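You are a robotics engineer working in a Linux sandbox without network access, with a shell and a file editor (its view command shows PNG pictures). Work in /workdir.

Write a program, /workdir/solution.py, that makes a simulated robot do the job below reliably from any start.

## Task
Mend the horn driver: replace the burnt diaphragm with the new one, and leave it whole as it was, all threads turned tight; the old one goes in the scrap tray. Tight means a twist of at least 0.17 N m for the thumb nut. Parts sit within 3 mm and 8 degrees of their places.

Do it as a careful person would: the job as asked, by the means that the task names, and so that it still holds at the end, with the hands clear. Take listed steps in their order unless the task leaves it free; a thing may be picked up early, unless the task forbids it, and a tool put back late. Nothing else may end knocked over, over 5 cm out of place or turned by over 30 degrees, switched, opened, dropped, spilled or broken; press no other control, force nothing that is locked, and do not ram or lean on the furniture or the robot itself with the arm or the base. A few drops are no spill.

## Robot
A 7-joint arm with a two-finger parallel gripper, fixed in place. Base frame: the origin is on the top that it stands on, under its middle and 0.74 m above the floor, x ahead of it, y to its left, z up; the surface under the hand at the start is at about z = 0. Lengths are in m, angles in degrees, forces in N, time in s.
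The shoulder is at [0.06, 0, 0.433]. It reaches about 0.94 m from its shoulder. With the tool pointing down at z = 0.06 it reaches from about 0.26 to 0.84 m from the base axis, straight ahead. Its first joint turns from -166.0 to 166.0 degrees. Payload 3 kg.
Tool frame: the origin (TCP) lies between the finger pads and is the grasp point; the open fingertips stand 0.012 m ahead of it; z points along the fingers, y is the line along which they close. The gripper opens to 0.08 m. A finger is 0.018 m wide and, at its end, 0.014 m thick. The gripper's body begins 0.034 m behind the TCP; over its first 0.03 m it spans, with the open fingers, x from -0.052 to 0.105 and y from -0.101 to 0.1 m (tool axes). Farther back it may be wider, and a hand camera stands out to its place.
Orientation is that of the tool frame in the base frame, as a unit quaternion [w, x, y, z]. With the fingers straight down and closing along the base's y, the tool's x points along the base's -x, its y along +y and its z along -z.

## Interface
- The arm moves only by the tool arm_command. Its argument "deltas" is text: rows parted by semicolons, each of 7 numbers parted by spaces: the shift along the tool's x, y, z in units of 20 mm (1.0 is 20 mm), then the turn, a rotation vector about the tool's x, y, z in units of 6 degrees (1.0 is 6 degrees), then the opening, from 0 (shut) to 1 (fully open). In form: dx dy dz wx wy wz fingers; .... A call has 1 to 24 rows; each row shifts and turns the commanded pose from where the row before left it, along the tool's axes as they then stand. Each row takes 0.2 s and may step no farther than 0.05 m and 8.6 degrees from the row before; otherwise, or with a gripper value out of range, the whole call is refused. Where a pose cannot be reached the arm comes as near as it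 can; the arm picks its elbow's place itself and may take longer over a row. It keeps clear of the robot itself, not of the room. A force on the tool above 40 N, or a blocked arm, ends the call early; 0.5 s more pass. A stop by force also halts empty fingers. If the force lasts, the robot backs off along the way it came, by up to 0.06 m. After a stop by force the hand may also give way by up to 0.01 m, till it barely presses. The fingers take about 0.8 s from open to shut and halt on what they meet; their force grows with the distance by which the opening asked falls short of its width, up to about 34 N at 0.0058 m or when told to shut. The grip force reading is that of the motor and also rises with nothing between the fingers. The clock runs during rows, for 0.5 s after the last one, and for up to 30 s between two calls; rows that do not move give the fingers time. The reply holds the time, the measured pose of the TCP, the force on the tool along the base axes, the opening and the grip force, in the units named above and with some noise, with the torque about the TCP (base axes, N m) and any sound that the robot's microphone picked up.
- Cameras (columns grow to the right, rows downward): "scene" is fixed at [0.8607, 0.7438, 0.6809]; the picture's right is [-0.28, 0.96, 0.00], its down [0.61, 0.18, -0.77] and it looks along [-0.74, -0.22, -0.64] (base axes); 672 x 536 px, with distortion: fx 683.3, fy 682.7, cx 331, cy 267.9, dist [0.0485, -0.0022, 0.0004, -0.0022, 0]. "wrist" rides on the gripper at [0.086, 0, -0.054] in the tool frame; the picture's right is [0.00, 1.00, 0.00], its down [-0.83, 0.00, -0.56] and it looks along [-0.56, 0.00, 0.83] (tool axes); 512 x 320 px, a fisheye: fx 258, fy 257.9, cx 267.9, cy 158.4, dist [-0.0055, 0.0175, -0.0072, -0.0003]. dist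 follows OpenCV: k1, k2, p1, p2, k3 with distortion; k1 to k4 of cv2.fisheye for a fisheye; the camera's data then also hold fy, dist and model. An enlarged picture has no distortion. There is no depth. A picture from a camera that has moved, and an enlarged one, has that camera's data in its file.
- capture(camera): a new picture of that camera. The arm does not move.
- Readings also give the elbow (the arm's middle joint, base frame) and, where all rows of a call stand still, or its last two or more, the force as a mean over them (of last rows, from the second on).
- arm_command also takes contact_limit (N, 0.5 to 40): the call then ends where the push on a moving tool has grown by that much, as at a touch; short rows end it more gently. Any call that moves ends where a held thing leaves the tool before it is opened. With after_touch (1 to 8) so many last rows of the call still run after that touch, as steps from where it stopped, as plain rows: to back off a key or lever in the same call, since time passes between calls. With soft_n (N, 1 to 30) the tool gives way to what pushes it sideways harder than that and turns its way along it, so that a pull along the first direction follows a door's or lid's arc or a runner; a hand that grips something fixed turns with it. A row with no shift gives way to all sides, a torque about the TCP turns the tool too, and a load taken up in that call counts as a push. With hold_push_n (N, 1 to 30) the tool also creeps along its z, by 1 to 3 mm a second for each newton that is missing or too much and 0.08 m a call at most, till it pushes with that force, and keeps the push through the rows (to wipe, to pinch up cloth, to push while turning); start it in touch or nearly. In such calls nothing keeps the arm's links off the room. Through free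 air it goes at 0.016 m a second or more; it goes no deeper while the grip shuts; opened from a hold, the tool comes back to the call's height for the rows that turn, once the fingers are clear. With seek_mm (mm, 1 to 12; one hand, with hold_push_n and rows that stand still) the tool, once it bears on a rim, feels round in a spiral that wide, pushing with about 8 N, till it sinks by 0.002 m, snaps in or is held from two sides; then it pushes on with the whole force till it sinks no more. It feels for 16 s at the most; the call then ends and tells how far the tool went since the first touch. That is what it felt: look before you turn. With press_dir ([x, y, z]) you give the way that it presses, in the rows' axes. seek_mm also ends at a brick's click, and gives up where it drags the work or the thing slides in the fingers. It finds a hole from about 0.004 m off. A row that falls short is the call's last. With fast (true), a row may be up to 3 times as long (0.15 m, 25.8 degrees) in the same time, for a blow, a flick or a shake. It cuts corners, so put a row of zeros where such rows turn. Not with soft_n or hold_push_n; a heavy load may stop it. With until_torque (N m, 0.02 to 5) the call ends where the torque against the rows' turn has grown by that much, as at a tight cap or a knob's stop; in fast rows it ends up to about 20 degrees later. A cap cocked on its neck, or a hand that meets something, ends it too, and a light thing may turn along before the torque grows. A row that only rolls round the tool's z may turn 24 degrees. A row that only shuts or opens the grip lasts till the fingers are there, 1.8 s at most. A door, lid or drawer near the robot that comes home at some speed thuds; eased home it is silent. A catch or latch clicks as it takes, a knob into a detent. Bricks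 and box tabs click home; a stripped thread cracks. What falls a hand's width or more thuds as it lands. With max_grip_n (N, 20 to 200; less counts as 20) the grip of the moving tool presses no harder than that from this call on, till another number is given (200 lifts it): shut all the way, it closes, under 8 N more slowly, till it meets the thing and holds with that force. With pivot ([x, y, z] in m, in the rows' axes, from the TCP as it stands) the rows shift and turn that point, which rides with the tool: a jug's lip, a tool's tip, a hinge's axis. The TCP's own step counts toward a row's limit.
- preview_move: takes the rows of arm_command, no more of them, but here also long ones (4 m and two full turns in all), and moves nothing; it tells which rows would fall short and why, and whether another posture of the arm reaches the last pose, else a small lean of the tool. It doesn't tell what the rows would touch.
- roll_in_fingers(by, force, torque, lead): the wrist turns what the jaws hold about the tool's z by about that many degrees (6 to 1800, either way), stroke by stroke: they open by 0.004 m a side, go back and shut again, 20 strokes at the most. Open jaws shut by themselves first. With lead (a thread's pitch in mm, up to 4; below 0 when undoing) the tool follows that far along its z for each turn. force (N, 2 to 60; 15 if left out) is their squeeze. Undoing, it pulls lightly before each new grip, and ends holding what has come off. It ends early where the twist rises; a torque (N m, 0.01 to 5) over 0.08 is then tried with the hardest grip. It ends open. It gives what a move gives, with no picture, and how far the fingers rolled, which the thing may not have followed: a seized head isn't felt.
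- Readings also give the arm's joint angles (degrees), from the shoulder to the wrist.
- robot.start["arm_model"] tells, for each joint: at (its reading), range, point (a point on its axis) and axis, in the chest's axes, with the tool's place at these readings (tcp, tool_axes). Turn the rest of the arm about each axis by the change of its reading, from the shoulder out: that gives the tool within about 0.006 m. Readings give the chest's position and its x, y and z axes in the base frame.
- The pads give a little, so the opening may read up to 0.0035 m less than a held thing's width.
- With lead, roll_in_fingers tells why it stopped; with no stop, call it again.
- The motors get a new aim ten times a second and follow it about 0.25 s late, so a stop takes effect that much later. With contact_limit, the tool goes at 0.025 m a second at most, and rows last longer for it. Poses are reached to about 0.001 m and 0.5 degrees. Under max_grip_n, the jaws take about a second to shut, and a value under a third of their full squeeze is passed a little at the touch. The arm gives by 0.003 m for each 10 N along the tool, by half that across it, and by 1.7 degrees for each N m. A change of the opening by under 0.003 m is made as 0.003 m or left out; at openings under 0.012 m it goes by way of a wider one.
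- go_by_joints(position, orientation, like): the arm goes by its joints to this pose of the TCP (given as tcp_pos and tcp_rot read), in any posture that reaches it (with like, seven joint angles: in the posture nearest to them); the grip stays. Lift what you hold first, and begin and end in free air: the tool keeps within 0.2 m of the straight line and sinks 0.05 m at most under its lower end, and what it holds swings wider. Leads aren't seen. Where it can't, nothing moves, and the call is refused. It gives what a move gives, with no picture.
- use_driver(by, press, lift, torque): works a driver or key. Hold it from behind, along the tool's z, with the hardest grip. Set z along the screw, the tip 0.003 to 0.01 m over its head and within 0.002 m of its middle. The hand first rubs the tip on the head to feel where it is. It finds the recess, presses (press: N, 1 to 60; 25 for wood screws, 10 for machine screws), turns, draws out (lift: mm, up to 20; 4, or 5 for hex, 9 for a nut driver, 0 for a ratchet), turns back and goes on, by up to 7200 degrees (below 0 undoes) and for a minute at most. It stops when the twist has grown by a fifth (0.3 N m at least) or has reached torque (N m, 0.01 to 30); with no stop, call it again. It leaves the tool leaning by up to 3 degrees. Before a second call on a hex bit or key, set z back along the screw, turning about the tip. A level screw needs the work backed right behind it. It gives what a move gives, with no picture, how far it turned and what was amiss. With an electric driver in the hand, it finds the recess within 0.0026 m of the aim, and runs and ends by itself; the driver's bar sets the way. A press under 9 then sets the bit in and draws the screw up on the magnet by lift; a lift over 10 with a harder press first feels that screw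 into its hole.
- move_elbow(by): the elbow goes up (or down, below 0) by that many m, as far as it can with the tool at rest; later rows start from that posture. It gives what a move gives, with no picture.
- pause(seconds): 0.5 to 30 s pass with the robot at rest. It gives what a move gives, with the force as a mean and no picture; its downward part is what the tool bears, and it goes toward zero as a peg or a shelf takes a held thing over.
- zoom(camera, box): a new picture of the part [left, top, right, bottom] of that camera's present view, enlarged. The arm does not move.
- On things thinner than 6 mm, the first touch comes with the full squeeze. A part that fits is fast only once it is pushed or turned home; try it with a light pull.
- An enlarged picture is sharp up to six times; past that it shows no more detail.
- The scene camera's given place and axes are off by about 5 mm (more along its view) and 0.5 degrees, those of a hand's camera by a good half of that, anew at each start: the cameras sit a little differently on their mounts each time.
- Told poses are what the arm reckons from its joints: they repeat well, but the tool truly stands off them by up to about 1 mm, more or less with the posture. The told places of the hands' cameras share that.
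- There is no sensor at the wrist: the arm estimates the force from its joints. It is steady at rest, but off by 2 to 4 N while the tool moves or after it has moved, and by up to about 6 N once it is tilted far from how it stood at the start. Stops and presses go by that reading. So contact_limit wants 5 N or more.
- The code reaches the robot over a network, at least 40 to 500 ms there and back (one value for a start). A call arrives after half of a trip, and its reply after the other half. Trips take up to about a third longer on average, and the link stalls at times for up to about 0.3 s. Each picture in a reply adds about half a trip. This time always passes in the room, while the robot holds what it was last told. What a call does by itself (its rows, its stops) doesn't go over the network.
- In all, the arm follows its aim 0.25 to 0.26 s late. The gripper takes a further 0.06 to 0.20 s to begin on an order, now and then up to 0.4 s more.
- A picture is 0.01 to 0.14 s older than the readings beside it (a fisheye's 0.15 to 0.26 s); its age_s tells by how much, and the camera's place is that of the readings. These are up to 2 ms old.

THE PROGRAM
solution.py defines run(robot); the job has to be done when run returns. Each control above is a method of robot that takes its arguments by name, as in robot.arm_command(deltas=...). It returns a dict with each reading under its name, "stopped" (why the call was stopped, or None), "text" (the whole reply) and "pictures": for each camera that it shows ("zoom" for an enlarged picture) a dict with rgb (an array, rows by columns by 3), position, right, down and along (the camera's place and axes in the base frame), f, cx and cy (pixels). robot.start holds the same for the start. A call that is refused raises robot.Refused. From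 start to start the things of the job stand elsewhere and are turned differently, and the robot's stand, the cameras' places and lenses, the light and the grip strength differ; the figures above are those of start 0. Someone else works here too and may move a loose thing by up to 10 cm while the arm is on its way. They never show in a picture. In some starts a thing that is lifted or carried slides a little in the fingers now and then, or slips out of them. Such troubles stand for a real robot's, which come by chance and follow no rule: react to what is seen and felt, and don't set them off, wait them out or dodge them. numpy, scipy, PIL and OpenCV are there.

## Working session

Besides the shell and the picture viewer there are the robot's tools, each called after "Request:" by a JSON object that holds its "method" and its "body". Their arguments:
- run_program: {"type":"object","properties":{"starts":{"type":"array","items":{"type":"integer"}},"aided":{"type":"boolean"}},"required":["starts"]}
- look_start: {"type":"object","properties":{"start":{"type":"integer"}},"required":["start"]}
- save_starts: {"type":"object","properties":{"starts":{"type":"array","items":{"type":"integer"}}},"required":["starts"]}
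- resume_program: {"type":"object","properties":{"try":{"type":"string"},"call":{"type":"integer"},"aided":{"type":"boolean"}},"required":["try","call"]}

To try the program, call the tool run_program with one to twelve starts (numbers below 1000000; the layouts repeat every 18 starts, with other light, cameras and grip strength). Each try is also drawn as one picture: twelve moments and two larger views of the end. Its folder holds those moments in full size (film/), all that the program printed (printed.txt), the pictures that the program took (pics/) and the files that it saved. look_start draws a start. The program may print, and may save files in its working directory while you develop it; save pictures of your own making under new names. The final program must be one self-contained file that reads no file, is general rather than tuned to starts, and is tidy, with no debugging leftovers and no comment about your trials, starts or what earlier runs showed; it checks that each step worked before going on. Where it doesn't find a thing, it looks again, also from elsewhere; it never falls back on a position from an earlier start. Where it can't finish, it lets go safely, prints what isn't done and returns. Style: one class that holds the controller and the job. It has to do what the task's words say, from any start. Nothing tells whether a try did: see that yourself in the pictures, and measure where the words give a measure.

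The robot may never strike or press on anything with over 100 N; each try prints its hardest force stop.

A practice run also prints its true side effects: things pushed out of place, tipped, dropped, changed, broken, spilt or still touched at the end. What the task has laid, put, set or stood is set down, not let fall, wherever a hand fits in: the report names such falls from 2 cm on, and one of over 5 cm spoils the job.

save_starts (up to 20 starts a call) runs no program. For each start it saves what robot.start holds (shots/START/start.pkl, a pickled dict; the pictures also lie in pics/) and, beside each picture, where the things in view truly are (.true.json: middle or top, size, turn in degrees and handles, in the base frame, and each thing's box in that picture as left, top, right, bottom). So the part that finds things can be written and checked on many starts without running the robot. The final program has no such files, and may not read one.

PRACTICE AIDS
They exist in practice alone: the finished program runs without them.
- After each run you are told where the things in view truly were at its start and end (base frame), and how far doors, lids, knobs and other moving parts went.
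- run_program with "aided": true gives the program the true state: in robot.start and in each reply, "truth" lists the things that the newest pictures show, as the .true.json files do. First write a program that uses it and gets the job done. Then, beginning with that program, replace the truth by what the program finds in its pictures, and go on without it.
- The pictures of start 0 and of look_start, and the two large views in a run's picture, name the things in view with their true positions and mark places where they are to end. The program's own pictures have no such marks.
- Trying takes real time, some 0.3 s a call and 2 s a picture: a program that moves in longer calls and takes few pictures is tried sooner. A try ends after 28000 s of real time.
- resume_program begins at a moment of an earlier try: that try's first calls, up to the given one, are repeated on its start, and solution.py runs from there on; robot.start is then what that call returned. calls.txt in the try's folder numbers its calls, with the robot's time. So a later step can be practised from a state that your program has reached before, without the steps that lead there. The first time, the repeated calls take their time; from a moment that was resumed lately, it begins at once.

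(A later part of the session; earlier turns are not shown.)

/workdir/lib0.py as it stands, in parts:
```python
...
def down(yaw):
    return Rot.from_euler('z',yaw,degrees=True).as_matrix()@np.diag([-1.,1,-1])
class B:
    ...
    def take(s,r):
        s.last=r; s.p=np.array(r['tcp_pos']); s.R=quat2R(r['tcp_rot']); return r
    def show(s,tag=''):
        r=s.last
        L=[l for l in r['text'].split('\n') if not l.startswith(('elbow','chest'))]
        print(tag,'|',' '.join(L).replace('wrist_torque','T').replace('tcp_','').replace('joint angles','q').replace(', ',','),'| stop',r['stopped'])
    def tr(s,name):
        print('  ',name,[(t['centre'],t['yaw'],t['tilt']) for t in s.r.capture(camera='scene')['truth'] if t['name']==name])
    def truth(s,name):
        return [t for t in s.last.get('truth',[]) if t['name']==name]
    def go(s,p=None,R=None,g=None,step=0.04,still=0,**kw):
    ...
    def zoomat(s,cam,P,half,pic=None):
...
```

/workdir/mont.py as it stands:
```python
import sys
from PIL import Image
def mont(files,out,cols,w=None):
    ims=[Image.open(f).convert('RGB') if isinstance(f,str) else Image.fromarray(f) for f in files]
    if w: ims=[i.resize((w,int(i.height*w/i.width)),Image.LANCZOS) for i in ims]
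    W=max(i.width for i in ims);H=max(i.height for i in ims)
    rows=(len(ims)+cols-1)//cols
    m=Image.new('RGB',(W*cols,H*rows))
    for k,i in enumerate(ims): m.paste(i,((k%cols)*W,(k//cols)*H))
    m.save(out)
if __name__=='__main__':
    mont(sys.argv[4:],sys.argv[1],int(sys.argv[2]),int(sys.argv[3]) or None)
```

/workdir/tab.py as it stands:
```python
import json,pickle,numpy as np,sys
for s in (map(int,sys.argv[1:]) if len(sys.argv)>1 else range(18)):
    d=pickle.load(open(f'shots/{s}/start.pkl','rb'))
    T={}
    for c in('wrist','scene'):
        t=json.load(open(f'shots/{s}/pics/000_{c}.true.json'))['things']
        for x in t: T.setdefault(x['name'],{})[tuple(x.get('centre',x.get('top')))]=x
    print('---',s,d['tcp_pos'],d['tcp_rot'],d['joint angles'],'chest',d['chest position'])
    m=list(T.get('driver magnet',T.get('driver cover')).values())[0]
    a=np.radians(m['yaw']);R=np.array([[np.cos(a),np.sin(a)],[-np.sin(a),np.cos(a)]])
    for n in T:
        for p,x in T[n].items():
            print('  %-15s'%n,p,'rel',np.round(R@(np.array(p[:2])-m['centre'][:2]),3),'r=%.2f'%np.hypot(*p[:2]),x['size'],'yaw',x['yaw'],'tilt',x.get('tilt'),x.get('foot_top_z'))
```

Request:
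{"method": "resume_program", "body": {"try": "003_start4", "call": 10, "aided": true}}

```text
start 4: the program ran to its end; ended at 135 s after 3 calls; force stops 0; side effects: none; picture: runs/004_start4/film.png
truly, at the start (base frame, m): new diaphragm middle [0.321, -0.637, 0.007], turned -81.0 degrees; driver cover middle [0.22, -0.4, 0.063], turned 90.0 degrees; thumb nut middle [0.174, -0.4, 0.073], turned 90.0 degrees; thumb nut middle [0.243, -0.44, 0.073], turned 90.0 degrees; thumb nut middle [0.243, -0.36, 0.073], turned 90.0 degrees; scrap top [0.2, -0.1, 0.004], turned 86.0 degrees; driver magnet middle [0.22, -0.4, 0.033], turned 90.0 degrees; cork rest middle [0.286, -0.562, 0.009], turned 72.0 degrees; driver leaflet middle [-0.088, -0.45, 0.133], turned 95.0 degrees
truly, at the end (base frame, m): new diaphragm middle [0.321, -0.637, 0.007], turned -81.0 degrees; driver cover middle [0.22, -0.4, 0.063], turned 90.0 degrees; thumb nut middle [0.174, -0.4, 0.073], turned 90.0 degrees; thumb nut middle [0.243, -0.44, 0.073], turned 90.0 degrees; thumb nut middle [0.243, -0.36, 0.077], turned -179.0 degrees; scrap top [0.2, -0.1, 0.004], turned 86.0 degrees; driver magnet middle [0.22, -0.4, 0.033], turned 90.0 degrees; cork rest middle [0.286, -0.562, 0.009], turned 72.0 degrees; scrap tray middle [0.2, -0.1, 0.014], turned 86.0 degrees; driver leaflet middle [-0.088, -0.45, 0.133], turned 95.0 degrees
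roll | time_s: 133.7 pos: [0.2428,-0.3601,0.0894] rot: [0.003,1.0,0.0,0.0] force: [1.6,-0.4,-1.4] mean force: [1.64,-0.43,-1.32] T: [0.12,0.06,0.09] opening: 0.0382 grip_force: 0.1 q: [-99.5,32.0,24.0,144.2,-65.9,13.7,-193.7] fingers rolled: -810.0 strokes: 6 | stop None
72.22122740745544
   thumb nut [([0.174, -0.4, 0.073], 90.0, 0), ([0.243, -0.44, 0.073], 90.0, 0), ([0.243, -0.36, 0.077], -179.0, 0)]
```

```bash
cd /workdir && cat lib0.py > solution.py; cat >> solution.py <<'E'
def run(robot):
    b=B(robot)
    t0=time.time()
    b.take(robot.roll_in_fingers(by=-1800,lead=-1.0,force=30)); b.show('roll'); print(time.time()-t0)
    r=b.zoomat('wrist',b.p-[0,0,0.01],0.03); b.tr('thumb nut')
    b.g=b.last['opening']/0.08
    if b.last['opening']<0.03:
        b.go(b.p+[0,0,0.02],g=0); b.show('up')
        r=b.zoomat('wrist',b.p-[0,0,0.02],0.035); b.tr('thumb nut')
E
```

```text
(no output)
```

Request:
{"method": "resume_program", "body": {"try": "004_start4", "call": 11, "aided": true}}

```text
start 4: the program ran to its end; ended at 196 s after 6 calls; force stops 0; side effects: hd nut2 is still touched; picture: runs/005_start4/film.png
truly, at the start (base frame, m): new diaphragm middle [0.321, -0.637, 0.007], turned -81.0 degrees; driver cover middle [0.22, -0.4, 0.063], turned 90.0 degrees; thumb nut middle [0.174, -0.4, 0.073], turned 90.0 degrees; thumb nut middle [0.243, -0.44, 0.073], turned 90.0 degrees; thumb nut middle [0.243, -0.36, 0.073], turned 90.0 degrees; scrap top [0.2, -0.1, 0.004], turned 86.0 degrees; driver magnet middle [0.22, -0.4, 0.033], turned 90.0 degrees; cork rest middle [0.286, -0.562, 0.009], turned 72.0 degrees; driver leaflet middle [-0.088, -0.45, 0.133], turned 95.0 degrees
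truly, at the end (base frame, m): new diaphragm middle [0.321, -0.637, 0.007], turned -81.0 degrees; driver cover middle [0.22, -0.4, 0.063], turned 90.0 degrees; thumb nut middle [0.174, -0.4, 0.073], turned 90.0 degrees; thumb nut middle [0.243, -0.44, 0.073], turned 90.0 degrees; thumb nut middle [0.243, -0.36, 0.105], turned -179.0 degrees; scrap top [0.2, -0.1, 0.004], turned 86.0 degrees; driver magnet middle [0.22, -0.4, 0.033], turned 90.0 degrees; cork rest middle [0.286, -0.562, 0.009], turned 72.0 degrees; scrap tray middle [0.2, -0.1, 0.014], turned 86.0 degrees; driver leaflet middle [-0.088, -0.45, 0.133], turned 95.0 degrees
roll | time_s: 192.3 pos: [0.2425,-0.3598,0.0961] rot: [0.001,1.0,0.006,0.005] force: [0.7,0.6,-2.6] T: [0.05,0.07,0.09] opening: 0.0242 grip_force: 26.7 q: [-102.1,31.2,26.2,145.1,-64.4,14.1,-196.2] fingers rolled: -720.0 strokes: 5 stopped: it has come off its thread and is still held | stop it has come off its thread and is still held
67.25790572166443
   thumb nut [([0.174, -0.4, 0.073], 90.0, 0), ([0.243, -0.44, 0.073], 90.0, 0), ([0.243, -0.36, 0.084], -179.0, 1)]
up | time_s: 194.8 pos: [0.2422,-0.36,0.1168] rot: [0.001,1.0,0.006,0.005] force: [1.1,0.6,-1.4] T: [0.06,0.05,0.1] opening: 0.0241 grip_force: 38.4 q: [-105.9,27.6,30.9,147.4,-58.7,15.5,-201.0] joints allow a turn about the tool's z of: [360.0,-10.0] | stop None
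   thumb nut [([0.174, -0.4, 0.073], 90.0, 0), ([0.243, -0.44, 0.073], 90.0, 0), ([0.243, -0.36, 0.105], -179.0, 1)]
```

```bash
cd /workdir && cat runs/004_start4/calls.txt
```

```text
1 2.6 s arm_command
2 3.8 s arm_command
3 5.1 s arm_command
4 5.5 s capture
5 6.1 s zoom
6 7.9 s arm_command
7 8.3 s zoom
8 9.9 s arm_command
9 10.3 s zoom
10 70.4 s roll_in_fingers
11 133.7 s roll_in_fingers
12 134.1 s zoom
13 134.9 s capture
```

```bash
cd /workdir && cat runs/005_start4/calls.txt | tail -7; python3 mont.py v/a.png 3 0 $(ls runs/005_start4/pics/*zoom*.png | tail -2)
```

```text
11 133.7 s roll_in_fingers
12 192.3 s roll_in_fingers
13 192.7 s zoom
14 193.4 s capture
15 194.8 s arm_command
16 195.4 s zoom
17 196.0 s capture
```

View /workdir/v/a.png

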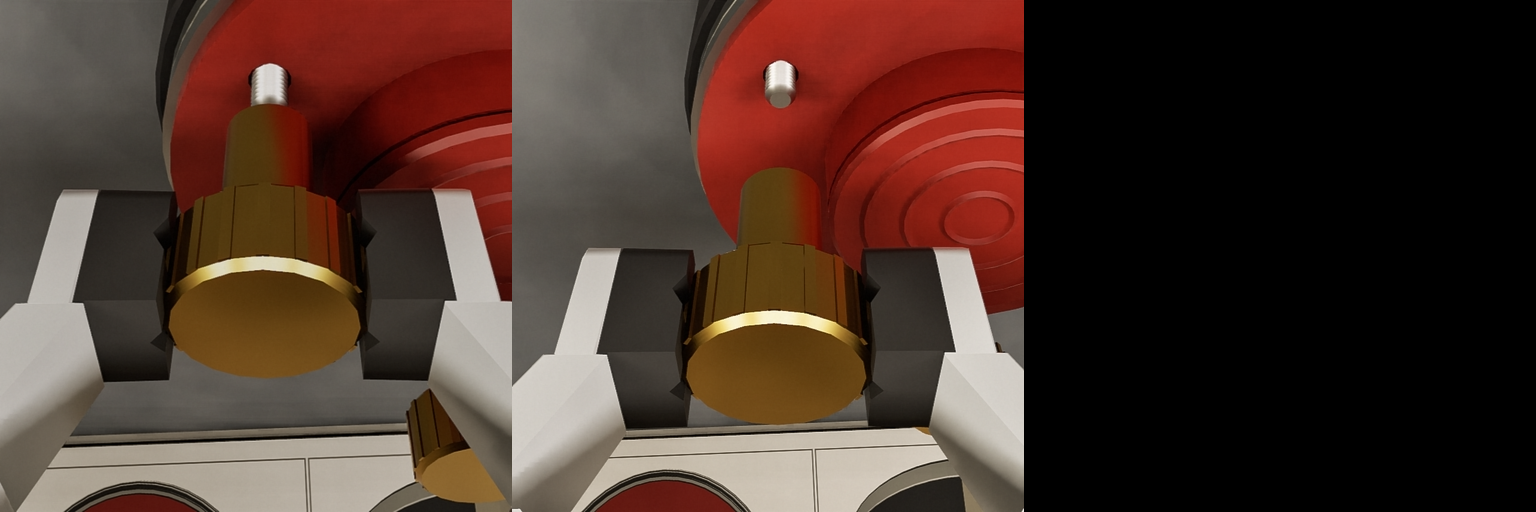

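```bash
cd /workdir && cat lib0.py > solution.py; cat >> solution.py <<'E'
def run(robot):
    b=B(robot); b.g=0
    p0=b.p.copy()
    b.go(R=down(-90),still=2); b.show('turn')
    b.go(p0+[0.0012,0,-0.016],still=3); b.show('near')
    r=b.zoomat('wrist',b.p-[0,0,0.02],0.035); b.tr('thumb nut')
    b.go(b.p+[0,0,-0.014],step=0.001,contact_limit=6,still=0); b.show('touch')
    b.take(robot.pause(seconds=0.5)); b.show('p')
    r=b.zoomat('wrist',b.p-[0,0,0.02],0.035); b.tr('thumb nut')
    b.go(still=4,hold_push_n=8,seek_mm=3); b.show('seek')
    r=b.zoomat('wrist',b.p-[0,0,0.02],0.035); b.tr('thumb nut')
    for k in range(4):
        b.take(robot.roll_in_fingers(by=1800,lead=1.0,force=20,torque=0.25)); b.show('roll'); b.tr('thumb nut')
        r=b.zoomat('wrist',b.p-[0,0,0.02],0.035)
        if b.last['stopped']: break
E
```

```text
(no output)
```

Request:
{"method": "resume_program", "body": {"try": "005_start4", "call": 15, "aided": true}}

```text
start 4: the program ran to its end; ended at 292 s after 17 calls; force stops 1, the hardest at 40 N; side effects: hd cover is still touched; picture: runs/006_start4/film.png
truly, at the start (base frame, m): new diaphragm middle [0.321, -0.637, 0.007], turned -81.0 degrees; driver cover middle [0.22, -0.4, 0.063], turned 90.0 degrees; thumb nut middle [0.174, -0.4, 0.073], turned 90.0 degrees; thumb nut middle [0.243, -0.44, 0.073], turned 90.0 degrees; thumb nut middle [0.243, -0.36, 0.073], turned 90.0 degrees; scrap top [0.2, -0.1, 0.004], turned 86.0 degrees; driver magnet middle [0.22, -0.4, 0.033], turned 90.0 degrees; cork rest middle [0.286, -0.562, 0.009], turned 72.0 degrees; driver leaflet middle [-0.088, -0.45, 0.133], turned 95.0 degrees
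truly, at the end (base frame, m): new diaphragm middle [0.321, -0.637, 0.007], turned -81.0 degrees; driver cover middle [0.22, -0.4, 0.063], turned 90.0 degrees; thumb nut middle [0.174, -0.4, 0.073], turned 91.0 degrees; thumb nut middle [0.243, -0.439, 0.073], turned 91.0 degrees; thumb nut middle [0.243, -0.36, 0.075], turned -27.0 degrees; scrap top [0.2, -0.1, 0.004], turned 86.0 degrees; driver magnet middle [0.22, -0.4, 0.033], turned 90.0 degrees; cork rest middle [0.286, -0.562, 0.009], turned 72.0 degrees; scrap tray middle [0.2, -0.1, 0.014], turned 86.0 degrees; driver leaflet middle [-0.088, -0.45, 0.133], turned 95.0 degrees
q: [-138.8,57.6,58.2,142.2,-91.8,45.5,-206.5] joints allow a turn about the tool's z of: [320.0,0.0] stopped in row 12: the force on the tool changed by as much as was asked; the commanded pose now lies on the row's line,as far along as the tool got | stop stopped in row 12: the force on the tool changed by as much as was asked; the commanded pose now lies on the row's line, as far along as the tool got
p | time_s: 206.1 pos: [0.2422,-0.3602,0.0905] rot: [0.001,0.983,0.183,0.003] force: [-2.4,2.5,0.1] mean force: [-2.41,2.51,0.03] T: [0.16,-0.07,0.04] opening: 0.024 grip_force: 38.2 q: [-138.8,57.6,58.2,142.2,-91.8,45.5,-206.5] | stop None
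   thumb nut [([0.174, -0.4, 0.073], 90.0, 0), ([0.243, -0.439, 0.073], 90.0, 0), ([0.243, -0.36, 0.079], -158.0, 0)]
seek | time_s: 211.3 pos: [0.2422,-0.3601,0.0905] rot: [0.001,0.983,0.185,0.004] force: [1.5,0.5,0.6] mean force: [0.45,1.4,5.89] T: [0.11,0.04,0.05] opening: 0.024 grip_force: 38.7 q: [-138.4,57.1,57.9,142.2,-91.5,44.9,-206.7] joints allow a turn about the tool's z of: [320.0,0.0] the tool went since the first touch: [0.0,0.0001,0.0] stopped in row 5: it sank and bears again,or is held from two sides; the commanded pose is now the measured one | stop stopped in row 5: it sank and bears again, or is held from two sides; the commanded pose is now the measured one
   thumb nut [([0.174, -0.4, 0.073], 90.0, 0), ([0.243, -0.439, 0.073], 90.0, 0), ([0.243, -0.36, 0.079], -157.0, 0)]
roll | time_s: 277.9 pos: [0.2436,-0.3596,0.0862] rot: [0.004,0.764,0.645,-0.002] force: [1.4,1.2,-2.1] mean force: [0.85,0.27,-2.44] T: [-0.11,0.06,0.21] opening: 0.0384 grip_force: 0.0 q: [-59.1,27.9,-1.0,150.3,12.8,1.3,27.0] fingers rolled: 1200.0 strokes: 7 | stop None
   thumb nut [([0.174, -0.4, 0.073], 90.0, 0), ([0.243, -0.439, 0.073], 90.0, 0), ([0.243, -0.36, 0.075], 83.0, 0)]
roll | time_s: 290.4 pos: [0.2411,-0.355,0.0862] rot: [-0.001,0.583,0.813,-0.001] force: [2.4,-1.0,2.0] T: [0.05,0.15,0.22] opening: 0.0384 grip_force: 0.0 q: [-60.9,27.5,-0.7,151.1,5.8,1.4,4.0] stops so far: 1,the hardest at 40 N stopped: the force on the tool passed its limit at 40 N (the readings are from after the stop); the commanded pose is now the measured one fingers rolled: 110.0 strokes: 2 | stop the force on the tool passed its limit at 40 N (the readings are from after the stop); the commanded pose is now the measured one
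   thumb nut [([0.174, -0.4, 0.073], 91.0, 0), ([0.243, -0.439, 0.073], 91.0, 0), ([0.243, -0.36, 0.075], -27.0, 0)]
```

Request:
{"method": "save_starts", "body": {"starts": [18,21,27,28,30,31,36,49]}}

```text
shots/18: start.pkl, pics/000_scene.true.json, pics/000_wrist.true.json
shots/21: start.pkl, pics/000_scene.true.json, pics/000_wrist.true.json
shots/27: start.pkl, pics/000_scene.true.json, pics/000_wrist.true.json
shots/28: start.pkl, pics/000_scene.true.json, pics/000_wrist.true.json
shots/30: start.pkl, pics/000_scene.true.json, pics/000_wrist.true.json
shots/31: start.pkl, pics/000_scene.true.json, pics/000_wrist.true.json
shots/36: start.pkl, pics/000_scene.true.json, pics/000_wrist.true.json
shots/49: start.pkl, pics/000_scene.true.json, pics/000_wrist.true.json
```

```bash
cd /workdir && head -5 runs/006_start4/printed.txt | cut -c1-330; cat runs/006_start4/calls.txt | tail -17 | tr '\n' ';'; python3 mont.py v/a.png 3 0 $(ls runs/006_start4/pics/*zoom*.png | tail -5); python3 tab.py 18 36 21 27 28 30 31 49 | grep -E "^---|new dia|cover" | cut -c1-140
```

```text
turn | time_s: 197.5 pos: [0.2434,-0.3596,0.1164] rot: [-0.001,0.983,0.183,0.005] force: [1.5,0.6,-2.1] T: [0.09,0.08,0.15] opening: 0.0241 grip_force: 38.4 q: [-142.1,55.6,63.0,144.2,-87.5,46.8,-208.7] out of reach,approached as far as the arm can: row 4 (row 4: joint 7 at its end (1 is at the shoulder); short by 0.0 m and 7.0 
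near | time_s: 200.0 pos: [0.2428,-0.3605,0.1006] rot: [0.002,0.983,0.183,0.004] force: [-0.3,0.3,-1.1] mean force: [0.06,0.49,-1.68] T: [0.09,-0.13,0.07] opening: 0.0241 grip_force: 38.5 q: [-140.0,56.7,60.0,143.0,-90.4,45.9,-207.1] joints allow a turn about the tool's z of: [320.0,0.0] | stop None
   thumb nut [([0.174, -0.4, 0.073], 90.0, 0), ([0.243, -0.44, 0.073], 90.0, 0), ([0.243, -0.36, 0.089], -158.0, 1)]
touch | time_s: 204.6 pos: [0.2422,-0.3602,0.0905] rot: [0.001,0.983,0.183,0.003] force: [-2.4,2.5,0.0] T: [0.16,-0.06,0.03] opening: 0.024 grip_force: 38.4 q: [-138.8,57.6,58.2,142.2,-91.8,45.5,-206.5] joints allow a turn about the tool's z of: [320.0,0.0] stopped in row 12: the force on the tool changed by as much as was asked
p | time_s: 206.1 pos: [0.2422,-0.3602,0.0905] rot: [0.001,0.983,0.183,0.003] force: [-2.4,2.5,0.1] mean force: [-2.41,2.51,0.03] T: [0.16,-0.07,0.04] opening: 0.024 grip_force: 38.2 q: [-138.8,57.6,58.2,142.2,-91.8,45.5,-206.5] | stop None
16 197.5 s arm_command;17 200.0 s arm_command;18 200.5 s zoom;19 201.2 s capture;20 204.6 s arm_command;21 206.1 s pause;22 206.5 s zoom;23 207.2 s capture;24 211.3 s arm_command;25 211.8 s zoom;26 212.5 s capture;27 277.9 s roll_in_fingers;28 278.4 s capture;29 279.1 s zoom;30 290.4 s roll_in_fingers;31 290.9 s capture;32 291.6 s zoom;--- 18 [0.1182, 0.4801, 0.2723] [0.001, -0.001, 1.0, 0.0] [81.5, 4.0, 1.6, 140.2, -0.3, 35.8, 83.2] chest [-0.0001, -0.0002, 0.4329]
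  new diaphragm   (0.026, 0.519, 0.017) rel [-0.115  0.069] r=0.52 [0.052, 0.051, 0.014] yaw -152.0 tilt 31 [-0.005, 0.038]
  driver cover    (0.155, 0.552, 0.063) rel [-0.001  0.001] r=0.57 [0.116, 0.115, 0.022] yaw 45.0 tilt 0 [0.052, 0.074]
--- 36 [0.0981, 0.4731, 0.2607] [0.0, 0.001, 1.0, 0.001] [86.0, 4.2, -0.6, 142.2, 0.1, 33.4, 85.4] chest [-0.0, -0.0, 0.4331]
  new diaphragm   (0.026, 0.519, 0.017) rel [-0.115  0.069] r=0.52 [0.052, 0.051, 0.014] yaw -152.0 tilt 31 [-0.005, 0.038]
  driver cover    (0.155, 0.552, 0.063) rel [-0.001  0.001] r=0.57 [0.116, 0.115, 0.022] yaw 45.0 tilt 0 [0.052, 0.074]
--- 21 [0.1286, -0.4216, 0.3465] [0.001, -0.001, 1.0, -0.001] [-80.0, -13.8, -0.8, 147.6, -0.2, 46.1, -80.7] chest [0.0001, 0.0, 0.4331]
  new diaphragm   (0.067, -0.777, 0.011) rel [-0.277  0.053] r=0.78 [0.052, 0.051, 0.014] yaw 39.0 tilt 15 [-0.005, 0.027]
  driver cover    (0.12, -0.5, 0.063) rel [0. 0.] r=0.51 [0.116, 0.115, 0.022] yaw 90.0 tilt 0 [0.052, 0.074]
--- 27 [0.5045, 0.2428, 0.2891] [0.0, 0.001, 1.0, 0.0] [26.3, 5.2, 2.3, 135.4, -0.4, 39.4, 29.0] chest [-0.0, 0.0001, 0.4331]
  new diaphragm   (0.396, 0.216, 0.013) rel [-0.117  0.042] r=0.45 [0.052, 0.051, 0.014] yaw -78.0 tilt 22 [-0.006, 0.032]
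  driver cover    (0.509, 0.269, 0.063) rel [0. 0.] r=0.58 [0.116, 0.115, 0.022] yaw 45.0 tilt 0 [0.052, 0.074]
--- 28 [0.348, -0.2184, 0.2776] [0.0, 0.001, 1.0, 0.001] [-36.0, -15.9, -1.3, 162.4, -0.5, 33.6, -36.8] chest [-0.0, -0.0, 0.4332]
  new diaphragm   (0.789, 0.062, 0.013) rel [-0.239  0.057] r=0.79 [0.052, 0.051, 0.014] yaw 176.0 tilt 22 [-0.006, 0.033]
  driver cover    (0.55, 0.119, 0.063) rel [0. 0.] r=0.56 [0.116, 0.115, 0.022] yaw 180.0 tilt 0 [0.052, 0.074]
--- 30 [0.3063, 0.3966, 0.2999] [0.001, 0.001, 1.0, 0.0] [57.0, -2.0, 1.2, 142.7, 0.0, 39.2, 58.2] chest [-0.0, -0.0001, 0.4331]
  new diaphragm   (0.105, 0.757, 0.013) rel [-0.157 -0.175] r=0.76 [0.052, 0.051, 0.014] yaw 5.0 tilt 22 [-0.006, 0.033]
  driver cover    (0.281, 0.6, 0.063) rel [0.    0.001] r=0.66 [0.116, 0.115, 0.022] yaw -90.0 tilt 0 [0.052, 0.074]
--- 31 [0.4558, -0.166, 0.3553] [0.0, 0.0, 1.0, 0.0] [8.9, -16.8, -31.7, 146.4, -11.6, 48.6, -13.9] chest [-0.0003, 0.0, 0.4331]
  new diaphragm   (0.825, 0.157, 0.011) rel [-0.175  0.013] r=0.84 [0.052, 0.051, 0.014] yaw 131.0 tilt 16 [-0.006, 0.028]
  driver cover    (0.65, 0.17, 0.063) rel [0. 0.] r=0.67 [0.116, 0.115, 0.022] yaw -180.0 tilt 0 [0.052, 0.074]
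--- 49 [0.2442, 0.4184, 0.2702] [0.0, -0.001, 1.0, -0.001] [66.2, 0.5, 0.1, 145.2, -0.1, 34.4, 66.2] chest [-0.0001, 0.0001, 0.4332]
  new diaphragm   (0.825, 0.157, 0.011) rel [-0.175  0.012] r=0.84 [0.052, 0.051, 0.014] yaw 131.0 tilt 16 [-0.006, 0.028]
  driver cover    (0.65, 0.169, 0.063) rel [0. 0.] r=0.67 [0.116, 0.115, 0.022] yaw 180.0 tilt 0 [0.052, 0.074]
```

View /workdir/v/a.png

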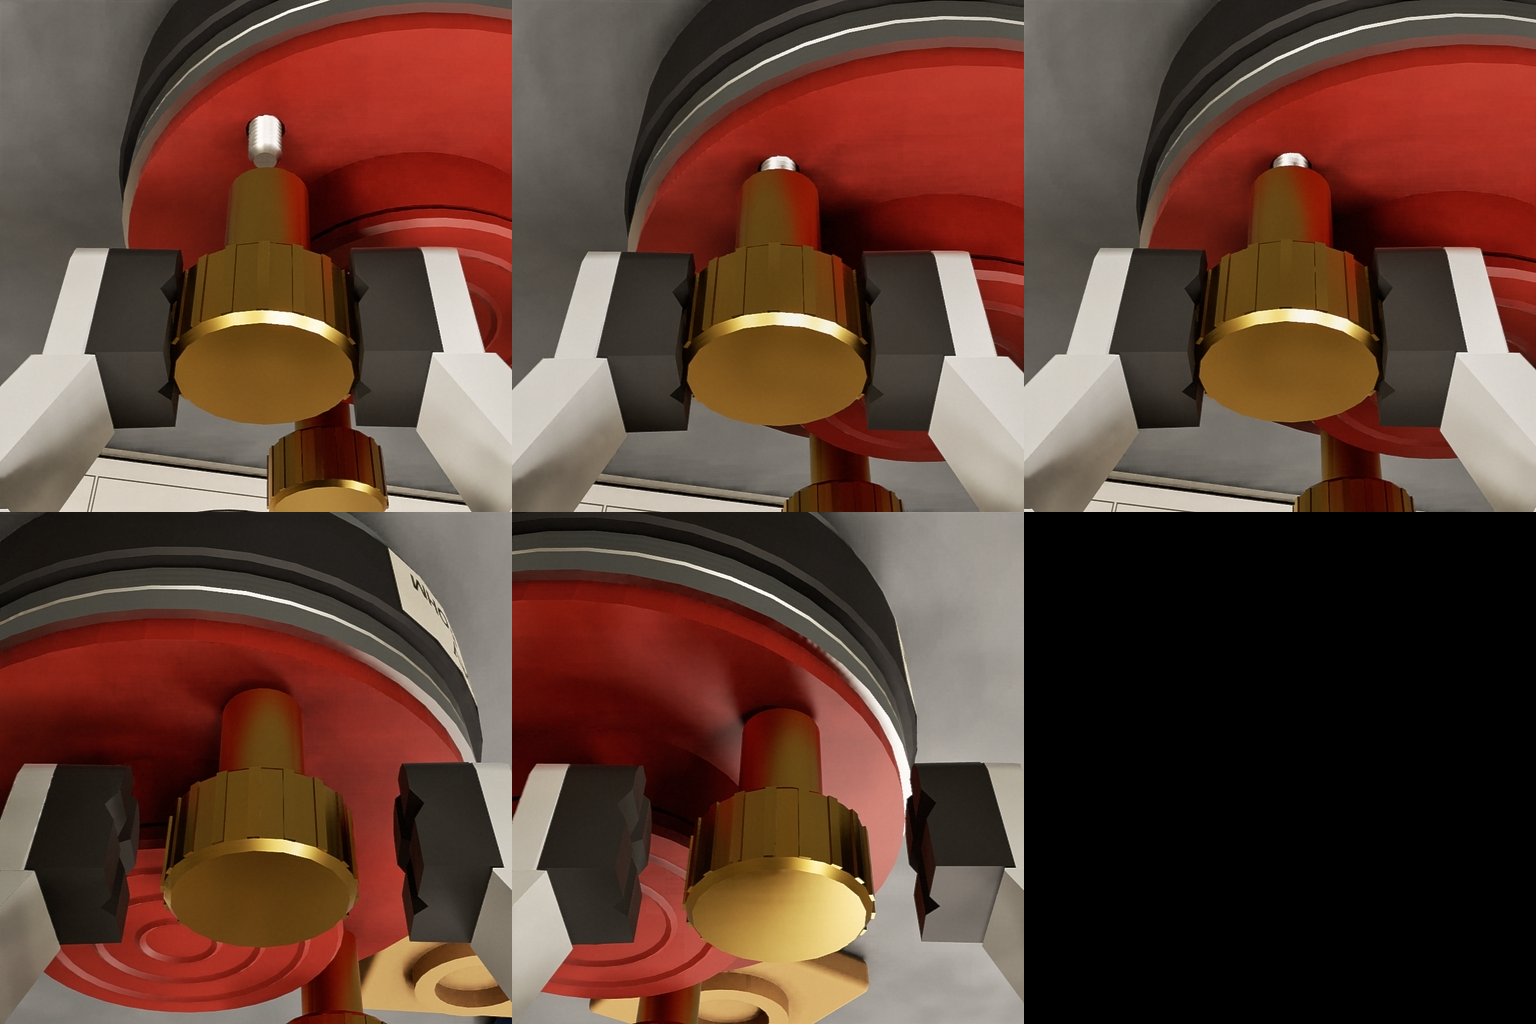

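```bash
cd /workdir && cat lib0.py > solution.py; cat >> solution.py <<'E'
def run(robot):
    b=B(robot); b.scene=robot.start['pictures']['scene']
    t0=time.time()
    d=b.truth('new diaphragm')[0]
    b.zoomat('scene',d['centre'],0.06)
    b.take(robot.pause(seconds=20))
    print('wall',round(t0%10000),round(time.time()%10000))
E
```

```text
(no output)
```

Request:
{"method": "run_program", "body": {"starts": [0,3,9,10,12,13], "aided": true}}

```text
start 0: the program ran to its end; ended at 22 s after 2 calls; force stops 0; side effects: none; picture: runs/008_start0/film.png
truly, at the start (base frame, m): new diaphragm middle [0.026, 0.519, 0.017], turned -152.0 degrees; driver cover middle [0.155, 0.552, 0.063], turned 45.0 degrees; thumb nut middle [0.123, 0.584, 0.073], turned 45.0 degrees; thumb nut middle [0.144, 0.507, 0.073], turned 45.0 degrees; thumb nut middle [0.2, 0.563, 0.073], turned 45.0 degrees; scrap top [0.354, 0.778, 0.004], turned 41.0 degrees; cork rest middle [0.032, 0.47, 0.009], turned 44.0 degrees; driver magnet middle [0.156, 0.552, 0.033], turned 45.0 degrees; driver leaflet middle [0.013, 0.764, 0.133], turned 50.0 degrees
truly, at the end (base frame, m): new diaphragm middle [0.026, 0.519, 0.017], turned -152.0 degrees; driver cover middle [0.155, 0.552, 0.063], turned 45.0 degrees; thumb nut middle [0.123, 0.584, 0.073], turned 45.0 degrees; thumb nut middle [0.144, 0.507, 0.073], turned 45.0 degrees; thumb nut middle [0.2, 0.563, 0.073], turned 45.0 degrees; scrap top [0.354, 0.778, 0.004], turned 41.0 degrees; cork rest middle [0.032, 0.47, 0.009], turned 44.0 degrees; driver magnet middle [0.156, 0.552, 0.033], turned 45.0 degrees; driver leaflet middle [0.013, 0.764, 0.133], turned 50.0 degrees
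wall 8207 8217

start 3: the program ran to its end; ended at 21 s after 2 calls; force stops 0; side effects: none; picture: runs/008_start3/film.png
truly, at the start (base frame, m): new diaphragm middle [0.067, -0.777, 0.011], turned 39.0 degrees; driver cover middle [0.12, -0.5, 0.063], turned 90.0 degrees; thumb nut middle [0.074, -0.5, 0.073], turned 90.0 degrees; thumb nut middle [0.143, -0.54, 0.073], turned 90.0 degrees; thumb nut middle [0.143, -0.46, 0.073], turned 90.0 degrees; scrap top [0.1, -0.2, 0.004], turned 86.0 degrees
truly, at the end (base frame, m): new diaphragm middle [0.067, -0.777, 0.011], turned 39.0 degrees; driver cover middle [0.12, -0.5, 0.063], turned 90.0 degrees; thumb nut middle [0.074, -0.5, 0.073], turned 90.0 degrees; thumb nut middle [0.143, -0.54, 0.073], turned 90.0 degrees; thumb nut middle [0.143, -0.46, 0.073], turned 90.0 degrees; scrap top [0.1, -0.2, 0.004], turned 86.0 degrees
wall 8207 8217

start 9: the program ran to its end; ended at 21 s after 2 calls; force stops 0; side effects: none; picture: runs/008_start9/film.png
truly, at the start (base frame, m): new diaphragm middle [0.396, 0.216, 0.013], turned -78.0 degrees; driver cover middle [0.509, 0.269, 0.063], turned 45.0 degrees; thumb nut middle [0.477, 0.301, 0.073], turned 45.0 degrees; thumb nut middle [0.497, 0.224, 0.073], turned 45.0 degrees; thumb nut middle [0.554, 0.28, 0.073], turned 45.0 degrees; scrap top [0.707, 0.495, 0.004], turned 41.0 degrees; driver leaflet middle [0.294, 0.481, 0.133], turned 41.0 degrees; cork rest middle [0.328, 0.201, 0.009], turned 51.0 degrees; driver magnet middle [0.509, 0.269, 0.033], turned 45.0 degrees
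truly, at the end (base frame, m): new diaphragm middle [0.396, 0.216, 0.013], turned -78.0 degrees; driver cover middle [0.509, 0.269, 0.063], turned 45.0 degrees; thumb nut middle [0.477, 0.301, 0.073], turned 45.0 degrees; thumb nut middle [0.497, 0.224, 0.073], turned 45.0 degrees; thumb nut middle [0.554, 0.28, 0.073], turned 45.0 degrees; scrap top [0.707, 0.495, 0.004], turned 41.0 degrees; driver leaflet middle [0.294, 0.481, 0.133], turned 41.0 degrees; cork rest middle [0.328, 0.201, 0.009], turned 51.0 degrees; driver magnet middle [0.509, 0.269, 0.033], turned 45.0 degrees
wall 8220 8231

start 10: the program ran to its end; ended at 21 s after 2 calls; force stops 0; side effects: none; picture: runs/008_start10/film.png
truly, at the start (base frame, m): new diaphragm middle [0.789, 0.062, 0.013], turned 176.0 degrees; driver cover middle [0.55, 0.119, 0.063], turned 180.0 degrees; thumb nut middle [0.55, 0.074, 0.073], turned 180.0 degrees; thumb nut middle [0.59, 0.143, 0.073], turned 180.0 degrees; thumb nut middle [0.51, 0.143, 0.073], turned 180.0 degrees; scrap top [0.25, 0.1, 0.004], turned 176.0 degrees; driver leaflet middle [0.434, -0.144, 0.133], turned -170.0 degrees; driver magnet middle [0.55, 0.12, 0.033], turned 180.0 degrees; scrap tray middle [0.25, 0.1, 0.014], turned 176.0 degrees; cork rest middle [0.745, 0.023, 0.009], turned -157.0 degrees
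truly, at the end (base frame, m): new diaphragm middle [0.789, 0.062, 0.013], turned 176.0 degrees; driver cover middle [0.55, 0.119, 0.063], turned 180.0 degrees; thumb nut middle [0.55, 0.074, 0.073], turned 180.0 degrees; thumb nut middle [0.59, 0.143, 0.073], turned 180.0 degrees; thumb nut middle [0.51, 0.143, 0.073], turned 180.0 degrees; scrap top [0.25, 0.1, 0.004], turned 176.0 degrees; driver leaflet middle [0.434, -0.144, 0.133], turned -170.0 degrees; driver magnet middle [0.55, 0.12, 0.033], turned 180.0 degrees; scrap tray middle [0.25, 0.1, 0.014], turned 176.0 degrees; cork rest middle [0.745, 0.023, 0.009], turned -157.0 degrees
wall 8220 8231

start 12: the program ran to its end; ended at 21 s after 2 calls; force stops 0; side effects: none; picture: runs/008_start12/film.png
truly, at the start (base frame, m): new diaphragm middle [0.105, 0.757, 0.013], turned 5.0 degrees; driver cover middle [0.281, 0.6, 0.063], turned -90.0 degrees; thumb nut middle [0.326, 0.6, 0.073], turned -90.0 degrees; thumb nut middle [0.257, 0.64, 0.073], turned -90.0 degrees; thumb nut middle [0.257, 0.56, 0.073], turned -90.0 degrees; scrap top [0.3, 0.3, 0.004], turned -94.0 degrees; driver magnet middle [0.28, 0.6, 0.033], turned -90.0 degrees; cork rest middle [0.14, 0.804, 0.009], turned -55.0 degrees
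truly, at the end (base frame, m): new diaphragm middle [0.105, 0.757, 0.013], turned 5.0 degrees; driver cover middle [0.281, 0.6, 0.063], turned -90.0 degrees; thumb nut middle [0.326, 0.6, 0.073], turned -90.0 degrees; thumb nut middle [0.257, 0.64, 0.073], turned -90.0 degrees; thumb nut middle [0.257, 0.56, 0.073], turned -90.0 degrees; scrap top [0.3, 0.3, 0.004], turned -94.0 degrees; driver magnet middle [0.28, 0.6, 0.033], turned -90.0 degrees; cork rest middle [0.14, 0.804, 0.009], turned -55.0 degrees
wall 8207 8217

start 13: the program ran to its end; ended at 21 s after 2 calls; force stops 0; side effects: none; picture: runs/008_start13/film.png
truly, at the start (base frame, m): new diaphragm middle [0.825, 0.157, 0.011], turned 131.0 degrees; driver cover middle [0.65, 0.169, 0.063], turned 180.0 degrees; thumb nut middle [0.65, 0.124, 0.073], turned 180.0 degrees; thumb nut middle [0.69, 0.193, 0.073], turned 180.0 degrees; thumb nut middle [0.61, 0.193, 0.073], turned 180.0 degrees; scrap top [0.35, 0.15, 0.004], turned 176.0 degrees; driver magnet middle [0.65, 0.17, 0.033], turned 180.0 degrees; driver leaflet middle [0.582, -0.105, 0.133], turned 172.0 degrees; scrap tray middle [0.35, 0.15, 0.014], turned 176.0 degrees; cork rest middle [0.787, 0.1, 0.009], turned 178.0 degrees
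truly, at the end (base frame, m): new diaphragm middle [0.825, 0.157, 0.011], turned 131.0 degrees; driver cover middle [0.65, 0.169, 0.063], turned 180.0 degrees; thumb nut middle [0.65, 0.124, 0.073], turned 180.0 degrees; thumb nut middle [0.69, 0.193, 0.073], turned 180.0 degrees; thumb nut middle [0.61, 0.193, 0.073], turned 180.0 degrees; scrap top [0.35, 0.15, 0.004], turned 176.0 degrees; driver magnet middle [0.65, 0.17, 0.033], turned 180.0 degrees; driver leaflet middle [0.582, -0.105, 0.133], turned 172.0 degrees; scrap tray middle [0.35, 0.15, 0.014], turned 176.0 degrees; cork rest middle [0.787, 0.1, 0.009], turned 178.0 degrees
wall 8207 8217
```

```bash
cd /workdir && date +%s; python3 mont.py v/a.png 3 500 $(ls runs/00[789]*/pics/*zoom*.png runs/01[012]*/pics/*zoom*.png)
```

```text
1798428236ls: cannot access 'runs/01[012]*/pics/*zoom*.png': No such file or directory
```

View /workdir/v/a.png

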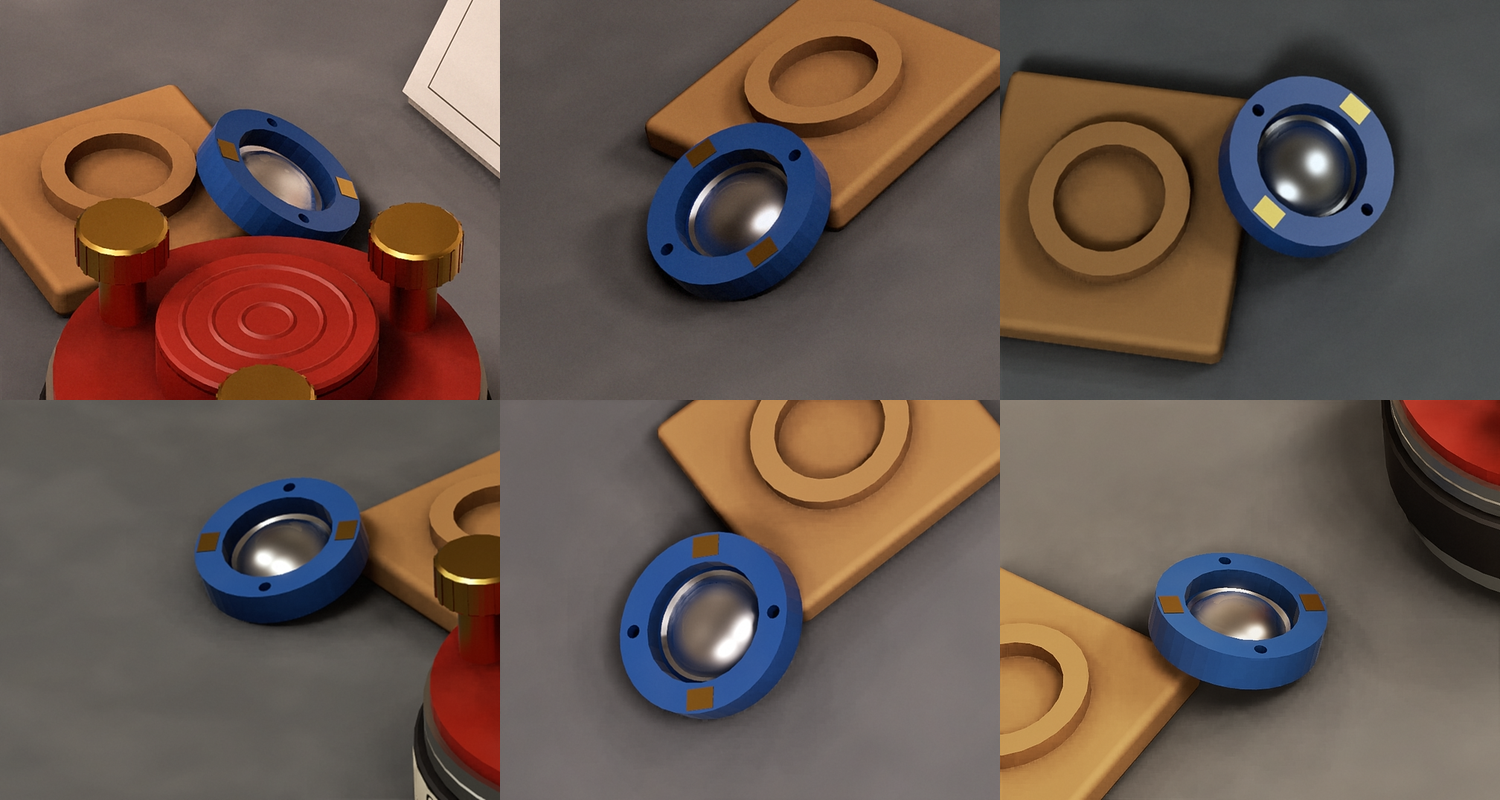

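```bash
cd /workdir && cat > lib1.py <<'E'
import numpy as np, cv2, os, time, pickle
from scipy.spatial.transform import Rotation as Rot
def quat2R(q): return Rot.from_quat([q[1],q[2],q[3],q[0]]).as_matrix()
def down(yaw):
    return Rot.from_euler('z',yaw,degrees=True).as_matrix()@np.diag([-1.,1,-1])
def az(p): return np.degrees(np.arctan2(p[1],p[0]-0.06))
class B:
    def __init__(s,robot):
        s.r=robot; s.take(robot.start); s.g=s.last['opening']/0.08
        if s.last['grip_force']>10: s.g=0
        s.sync(); s.n=0
    def sync(s):
        s.cp=s.p.copy(); y=np.degrees(np.arctan2(-s.R[0,1],s.R[1,1])); ref=az(s.p)-s.last['joint angles'][6]
        s.psi=ref+(y-ref+180)%360-180; s.cR=s.R.copy()
    def take(s,r):
        s.last=r; s.p=np.array(r['tcp_pos']); s.R=quat2R(r['tcp_rot']); return r
    def show(s,tag=''):
        r=s.last
        L=[l for l in r['text'].split('\n') if not l.startswith(('elbow','chest','tcp_rot','joints allow'))]
        print(tag,'|',' '.join(L).replace('wrist_torque','T').replace('tcp_','').replace('joint angles','q').replace(', ',','),'cmd',np.round(s.cp,4),'psi %.1f'%np.degrees(np.arctan2(-s.R[0,1],s.R[1,1])))
    def tr(s,*name):
        print('  ',[(t['name'][:5],t['centre'],t['yaw'],t['tilt']) for t in s.r.capture(camera='scene')['truth'] if t['name'] in name])
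    def truth(s,name):
        return [t for t in s.last.get('truth',[]) if t['name']==name]
    def run(s,poses,**kw):
        rows=[]
        for p,psi,g in poses:
            R=down(psi); p=np.array(p,float)
            w=np.degrees(Rot.from_matrix(s.cR.T@R).as_rotvec())/6
            rows.append([*(s.cR.T@(p-s.cp)/0.02),*w,g]); s.cp,s.cR,s.psi,s.g=p,R,psi,g
        for k in range(0,len(rows),24):
            s.take(s.r.arm_command(deltas=';'.join(' '.join('%.5f'%v for v in r) for r in rows[k:k+24]),**kw))
            if s.last['stopped']: s.sync(); break
        return s.last
    def line(s,p=None,psi=None,g=None,step=0.03,still=0):
        p=s.cp if p is None else np.array(p,float); psi=s.psi if psi is None else psi; g=s.g if g is None else g
        n=int(max(1,np.ceil(np.linalg.norm(p-s.cp)/step),np.ceil(abs(psi-s.psi)/8)))
        return [(s.cp+(p-s.cp)*min(1,k/n),s.psi+(psi-s.psi)*min(1,k/n),g) for k in range(1,n+1+still)]
    def go(s,p=None,psi=None,g=None,step=0.03,still=0,**kw):
        return s.run(s.line(p,psi,g,step,still),**kw)
    def zoomat(s,P,half,save=None):
        c=s.p+s.R@[0.086,0,-0.054]; ax=np.array([[0,1,0],[-.828,0,-.561],[-.561,0,.828]])@s.R.T
        v=ax@(np.array(P)-c); th=np.arctan2(np.hypot(v[0],v[1]),v[2]); u=258*th*v[:2]/np.hypot(v[0],v[1])+[262,159]
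        h=258*half/np.linalg.norm(v); W,H=512,320
        box=[max(0,u[0]-h),max(0,u[1]-h),min(W,u[0]+h),min(H,u[1]+h)]
        r=s.r.zoom(camera='wrist',box=[int(b) for b in box]); return r
E
cat lib1.py > solution.py; cat >> solution.py <<'E'
def undo(b,xy,spot):
    a=az(xy); lo=a-75; hi=lo+240
    b.go([*xy,0.13],lo+120,g=0.45)
    z=0.0885
    b.go([*xy,z],step=0.015); b.show('at')
    for k in range(14):
        z=max(0.0885,0.084+k*240/360*0.001)
        P=[*xy,z]
        rows=[(P,b.psi,b.g),(P,b.psi,0.42)]
        psi=b.psi
        while psi>lo+1: psi=max(lo,psi-24); rows.append((P,psi,0.42))
        Q=[*xy,z+0.003]
        rows+=[(P,lo,0),(Q,lo,0)]+[(Q,lo+24*j,0) for j in range(1,11)]
        b.run(rows); b.show('stroke%d'%k)
        if b.last['stopped']: break
        if k>=7 and b.p[2]>Q[2]-0.0007:
            b.go([*xy,z+0.008],step=0.002,contact_limit=8); b.show('pull')
            if not b.last['stopped']: break
    b.tr('thumb nut')
    b.go([*xy,0.125]); b.go([*spot,0.125],az(spot)+45); b.go([*spot,0.034]); b.go([*spot,0.02],step=0.001,contact_limit=5); b.show('down')
    b.go(g=0.5); b.go([*spot,0.125]); b.tr('thumb nut')
def run(robot):
    b=B(robot)
    t0=time.time()
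    for xy,spot in zip([(0.243,-0.36),(0.243,-0.44),(0.174,-0.4)],[(0.38,-0.26),(0.38,-0.33),(0.38,-0.40)]):
        undo(b,xy,spot); print('wall',time.time()-t0)
    print('\n'*3+'.'*1500)
E
```

```text
(no output)
```

Request:
{"method": "run_program", "body": {"starts": [4], "aided": true}}

```text
start 4: the program ran to its end; ended at 244 s after 61 calls; force stops 0; side effects: none; picture: runs/009_start4/film.png
truly, at the start (base frame, m): new diaphragm middle [0.321, -0.637, 0.007], turned -81.0 degrees; driver cover middle [0.22, -0.4, 0.063], turned 90.0 degrees; thumb nut middle [0.174, -0.4, 0.073], turned 90.0 degrees; thumb nut middle [0.243, -0.44, 0.073], turned 90.0 degrees; thumb nut middle [0.243, -0.36, 0.073], turned 90.0 degrees; scrap top [0.2, -0.1, 0.004], turned 86.0 degrees; driver magnet middle [0.22, -0.4, 0.033], turned 90.0 degrees; cork rest middle [0.286, -0.562, 0.009], turned 72.0 degrees; driver leaflet middle [-0.088, -0.45, 0.133], turned 95.0 degrees
truly, at the end (base frame, m): new diaphragm middle [0.321, -0.637, 0.007], turned -81.0 degrees; driver cover middle [0.22, -0.4, 0.063], turned 90.0 degrees; thumb nut middle [0.38, -0.4, 0.016], turned -5.0 degrees; thumb nut middle [0.379, -0.33, 0.016], turned -125.0 degrees; thumb nut middle [0.379, -0.261, 0.016], turned -3.0 degrees; scrap top [0.2, -0.1, 0.004], turned 86.0 degrees; driver magnet middle [0.22, -0.4, 0.033], turned 90.0 degrees; cork rest middle [0.286, -0.562, 0.009], turned 72.0 degrees; scrap tray middle [0.2, -0.1, 0.014], turned 86.0 degrees
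[0.6,1.4,-2.5] T: [-0.02,-0.04,0.05] opening: 0.024 grip_force: 39.1 q: [-92.5,28.6,10.1,145.9,-42.0,7.3,-133.1] cmd [ 0.174  -0.4     0.0923] psi 91.2
pull | time_s: 229.1 pos: [0.1743,-0.4,0.0976] force: [1.1,1.5,-2.9] T: [-0.05,0.06,0.1] opening: 0.024 grip_force: 39.0 q: [-93.6,27.7,11.3,146.4,-41.1,8.1,-133.7] cmd [ 0.174  -0.4     0.0973] psi 90.9
   [('thumb', [0.174, -0.4, 0.086], 92.0, 0), ('thumb', [0.379, -0.33, 0.016], -125.0, 0), ('thumb', [0.379, -0.261, 0.016], -3.0, 0)]
down | time_s: 239.5 pos: [0.38,-0.4,0.0272] force: [0.5,2.0,-0.8] T: [-0.01,0.0,0.18] opening: 0.024 grip_force: 39.4 q: [-53.8,44.7,1.4,126.0,-6.9,9.3,-39.7] stopped in row 10: the force on the tool changed by as much as was asked; the commanded pose now lies on the row's line,as far along as the tool got cmd [ 0.38   -0.4     0.0272] psi -6.4
   [('thumb', [0.38, -0.4, 0.016], -5.0, 0), ('thumb', [0.379, -0.33, 0.016], -125.0, 0), ('thumb', [0.379, -0.261, 0.016], -3.0, 0)]
wall 293.1428642272949



.........................................................................................................................................................................................................................................................................................................................................................................................................................................................................................................................................................................................................................................................................................................................................................................................................................................................................................................................................................................................................................................................................................................................................................................................................................................................................................................................................................................................................................................................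...................................................................................................
```

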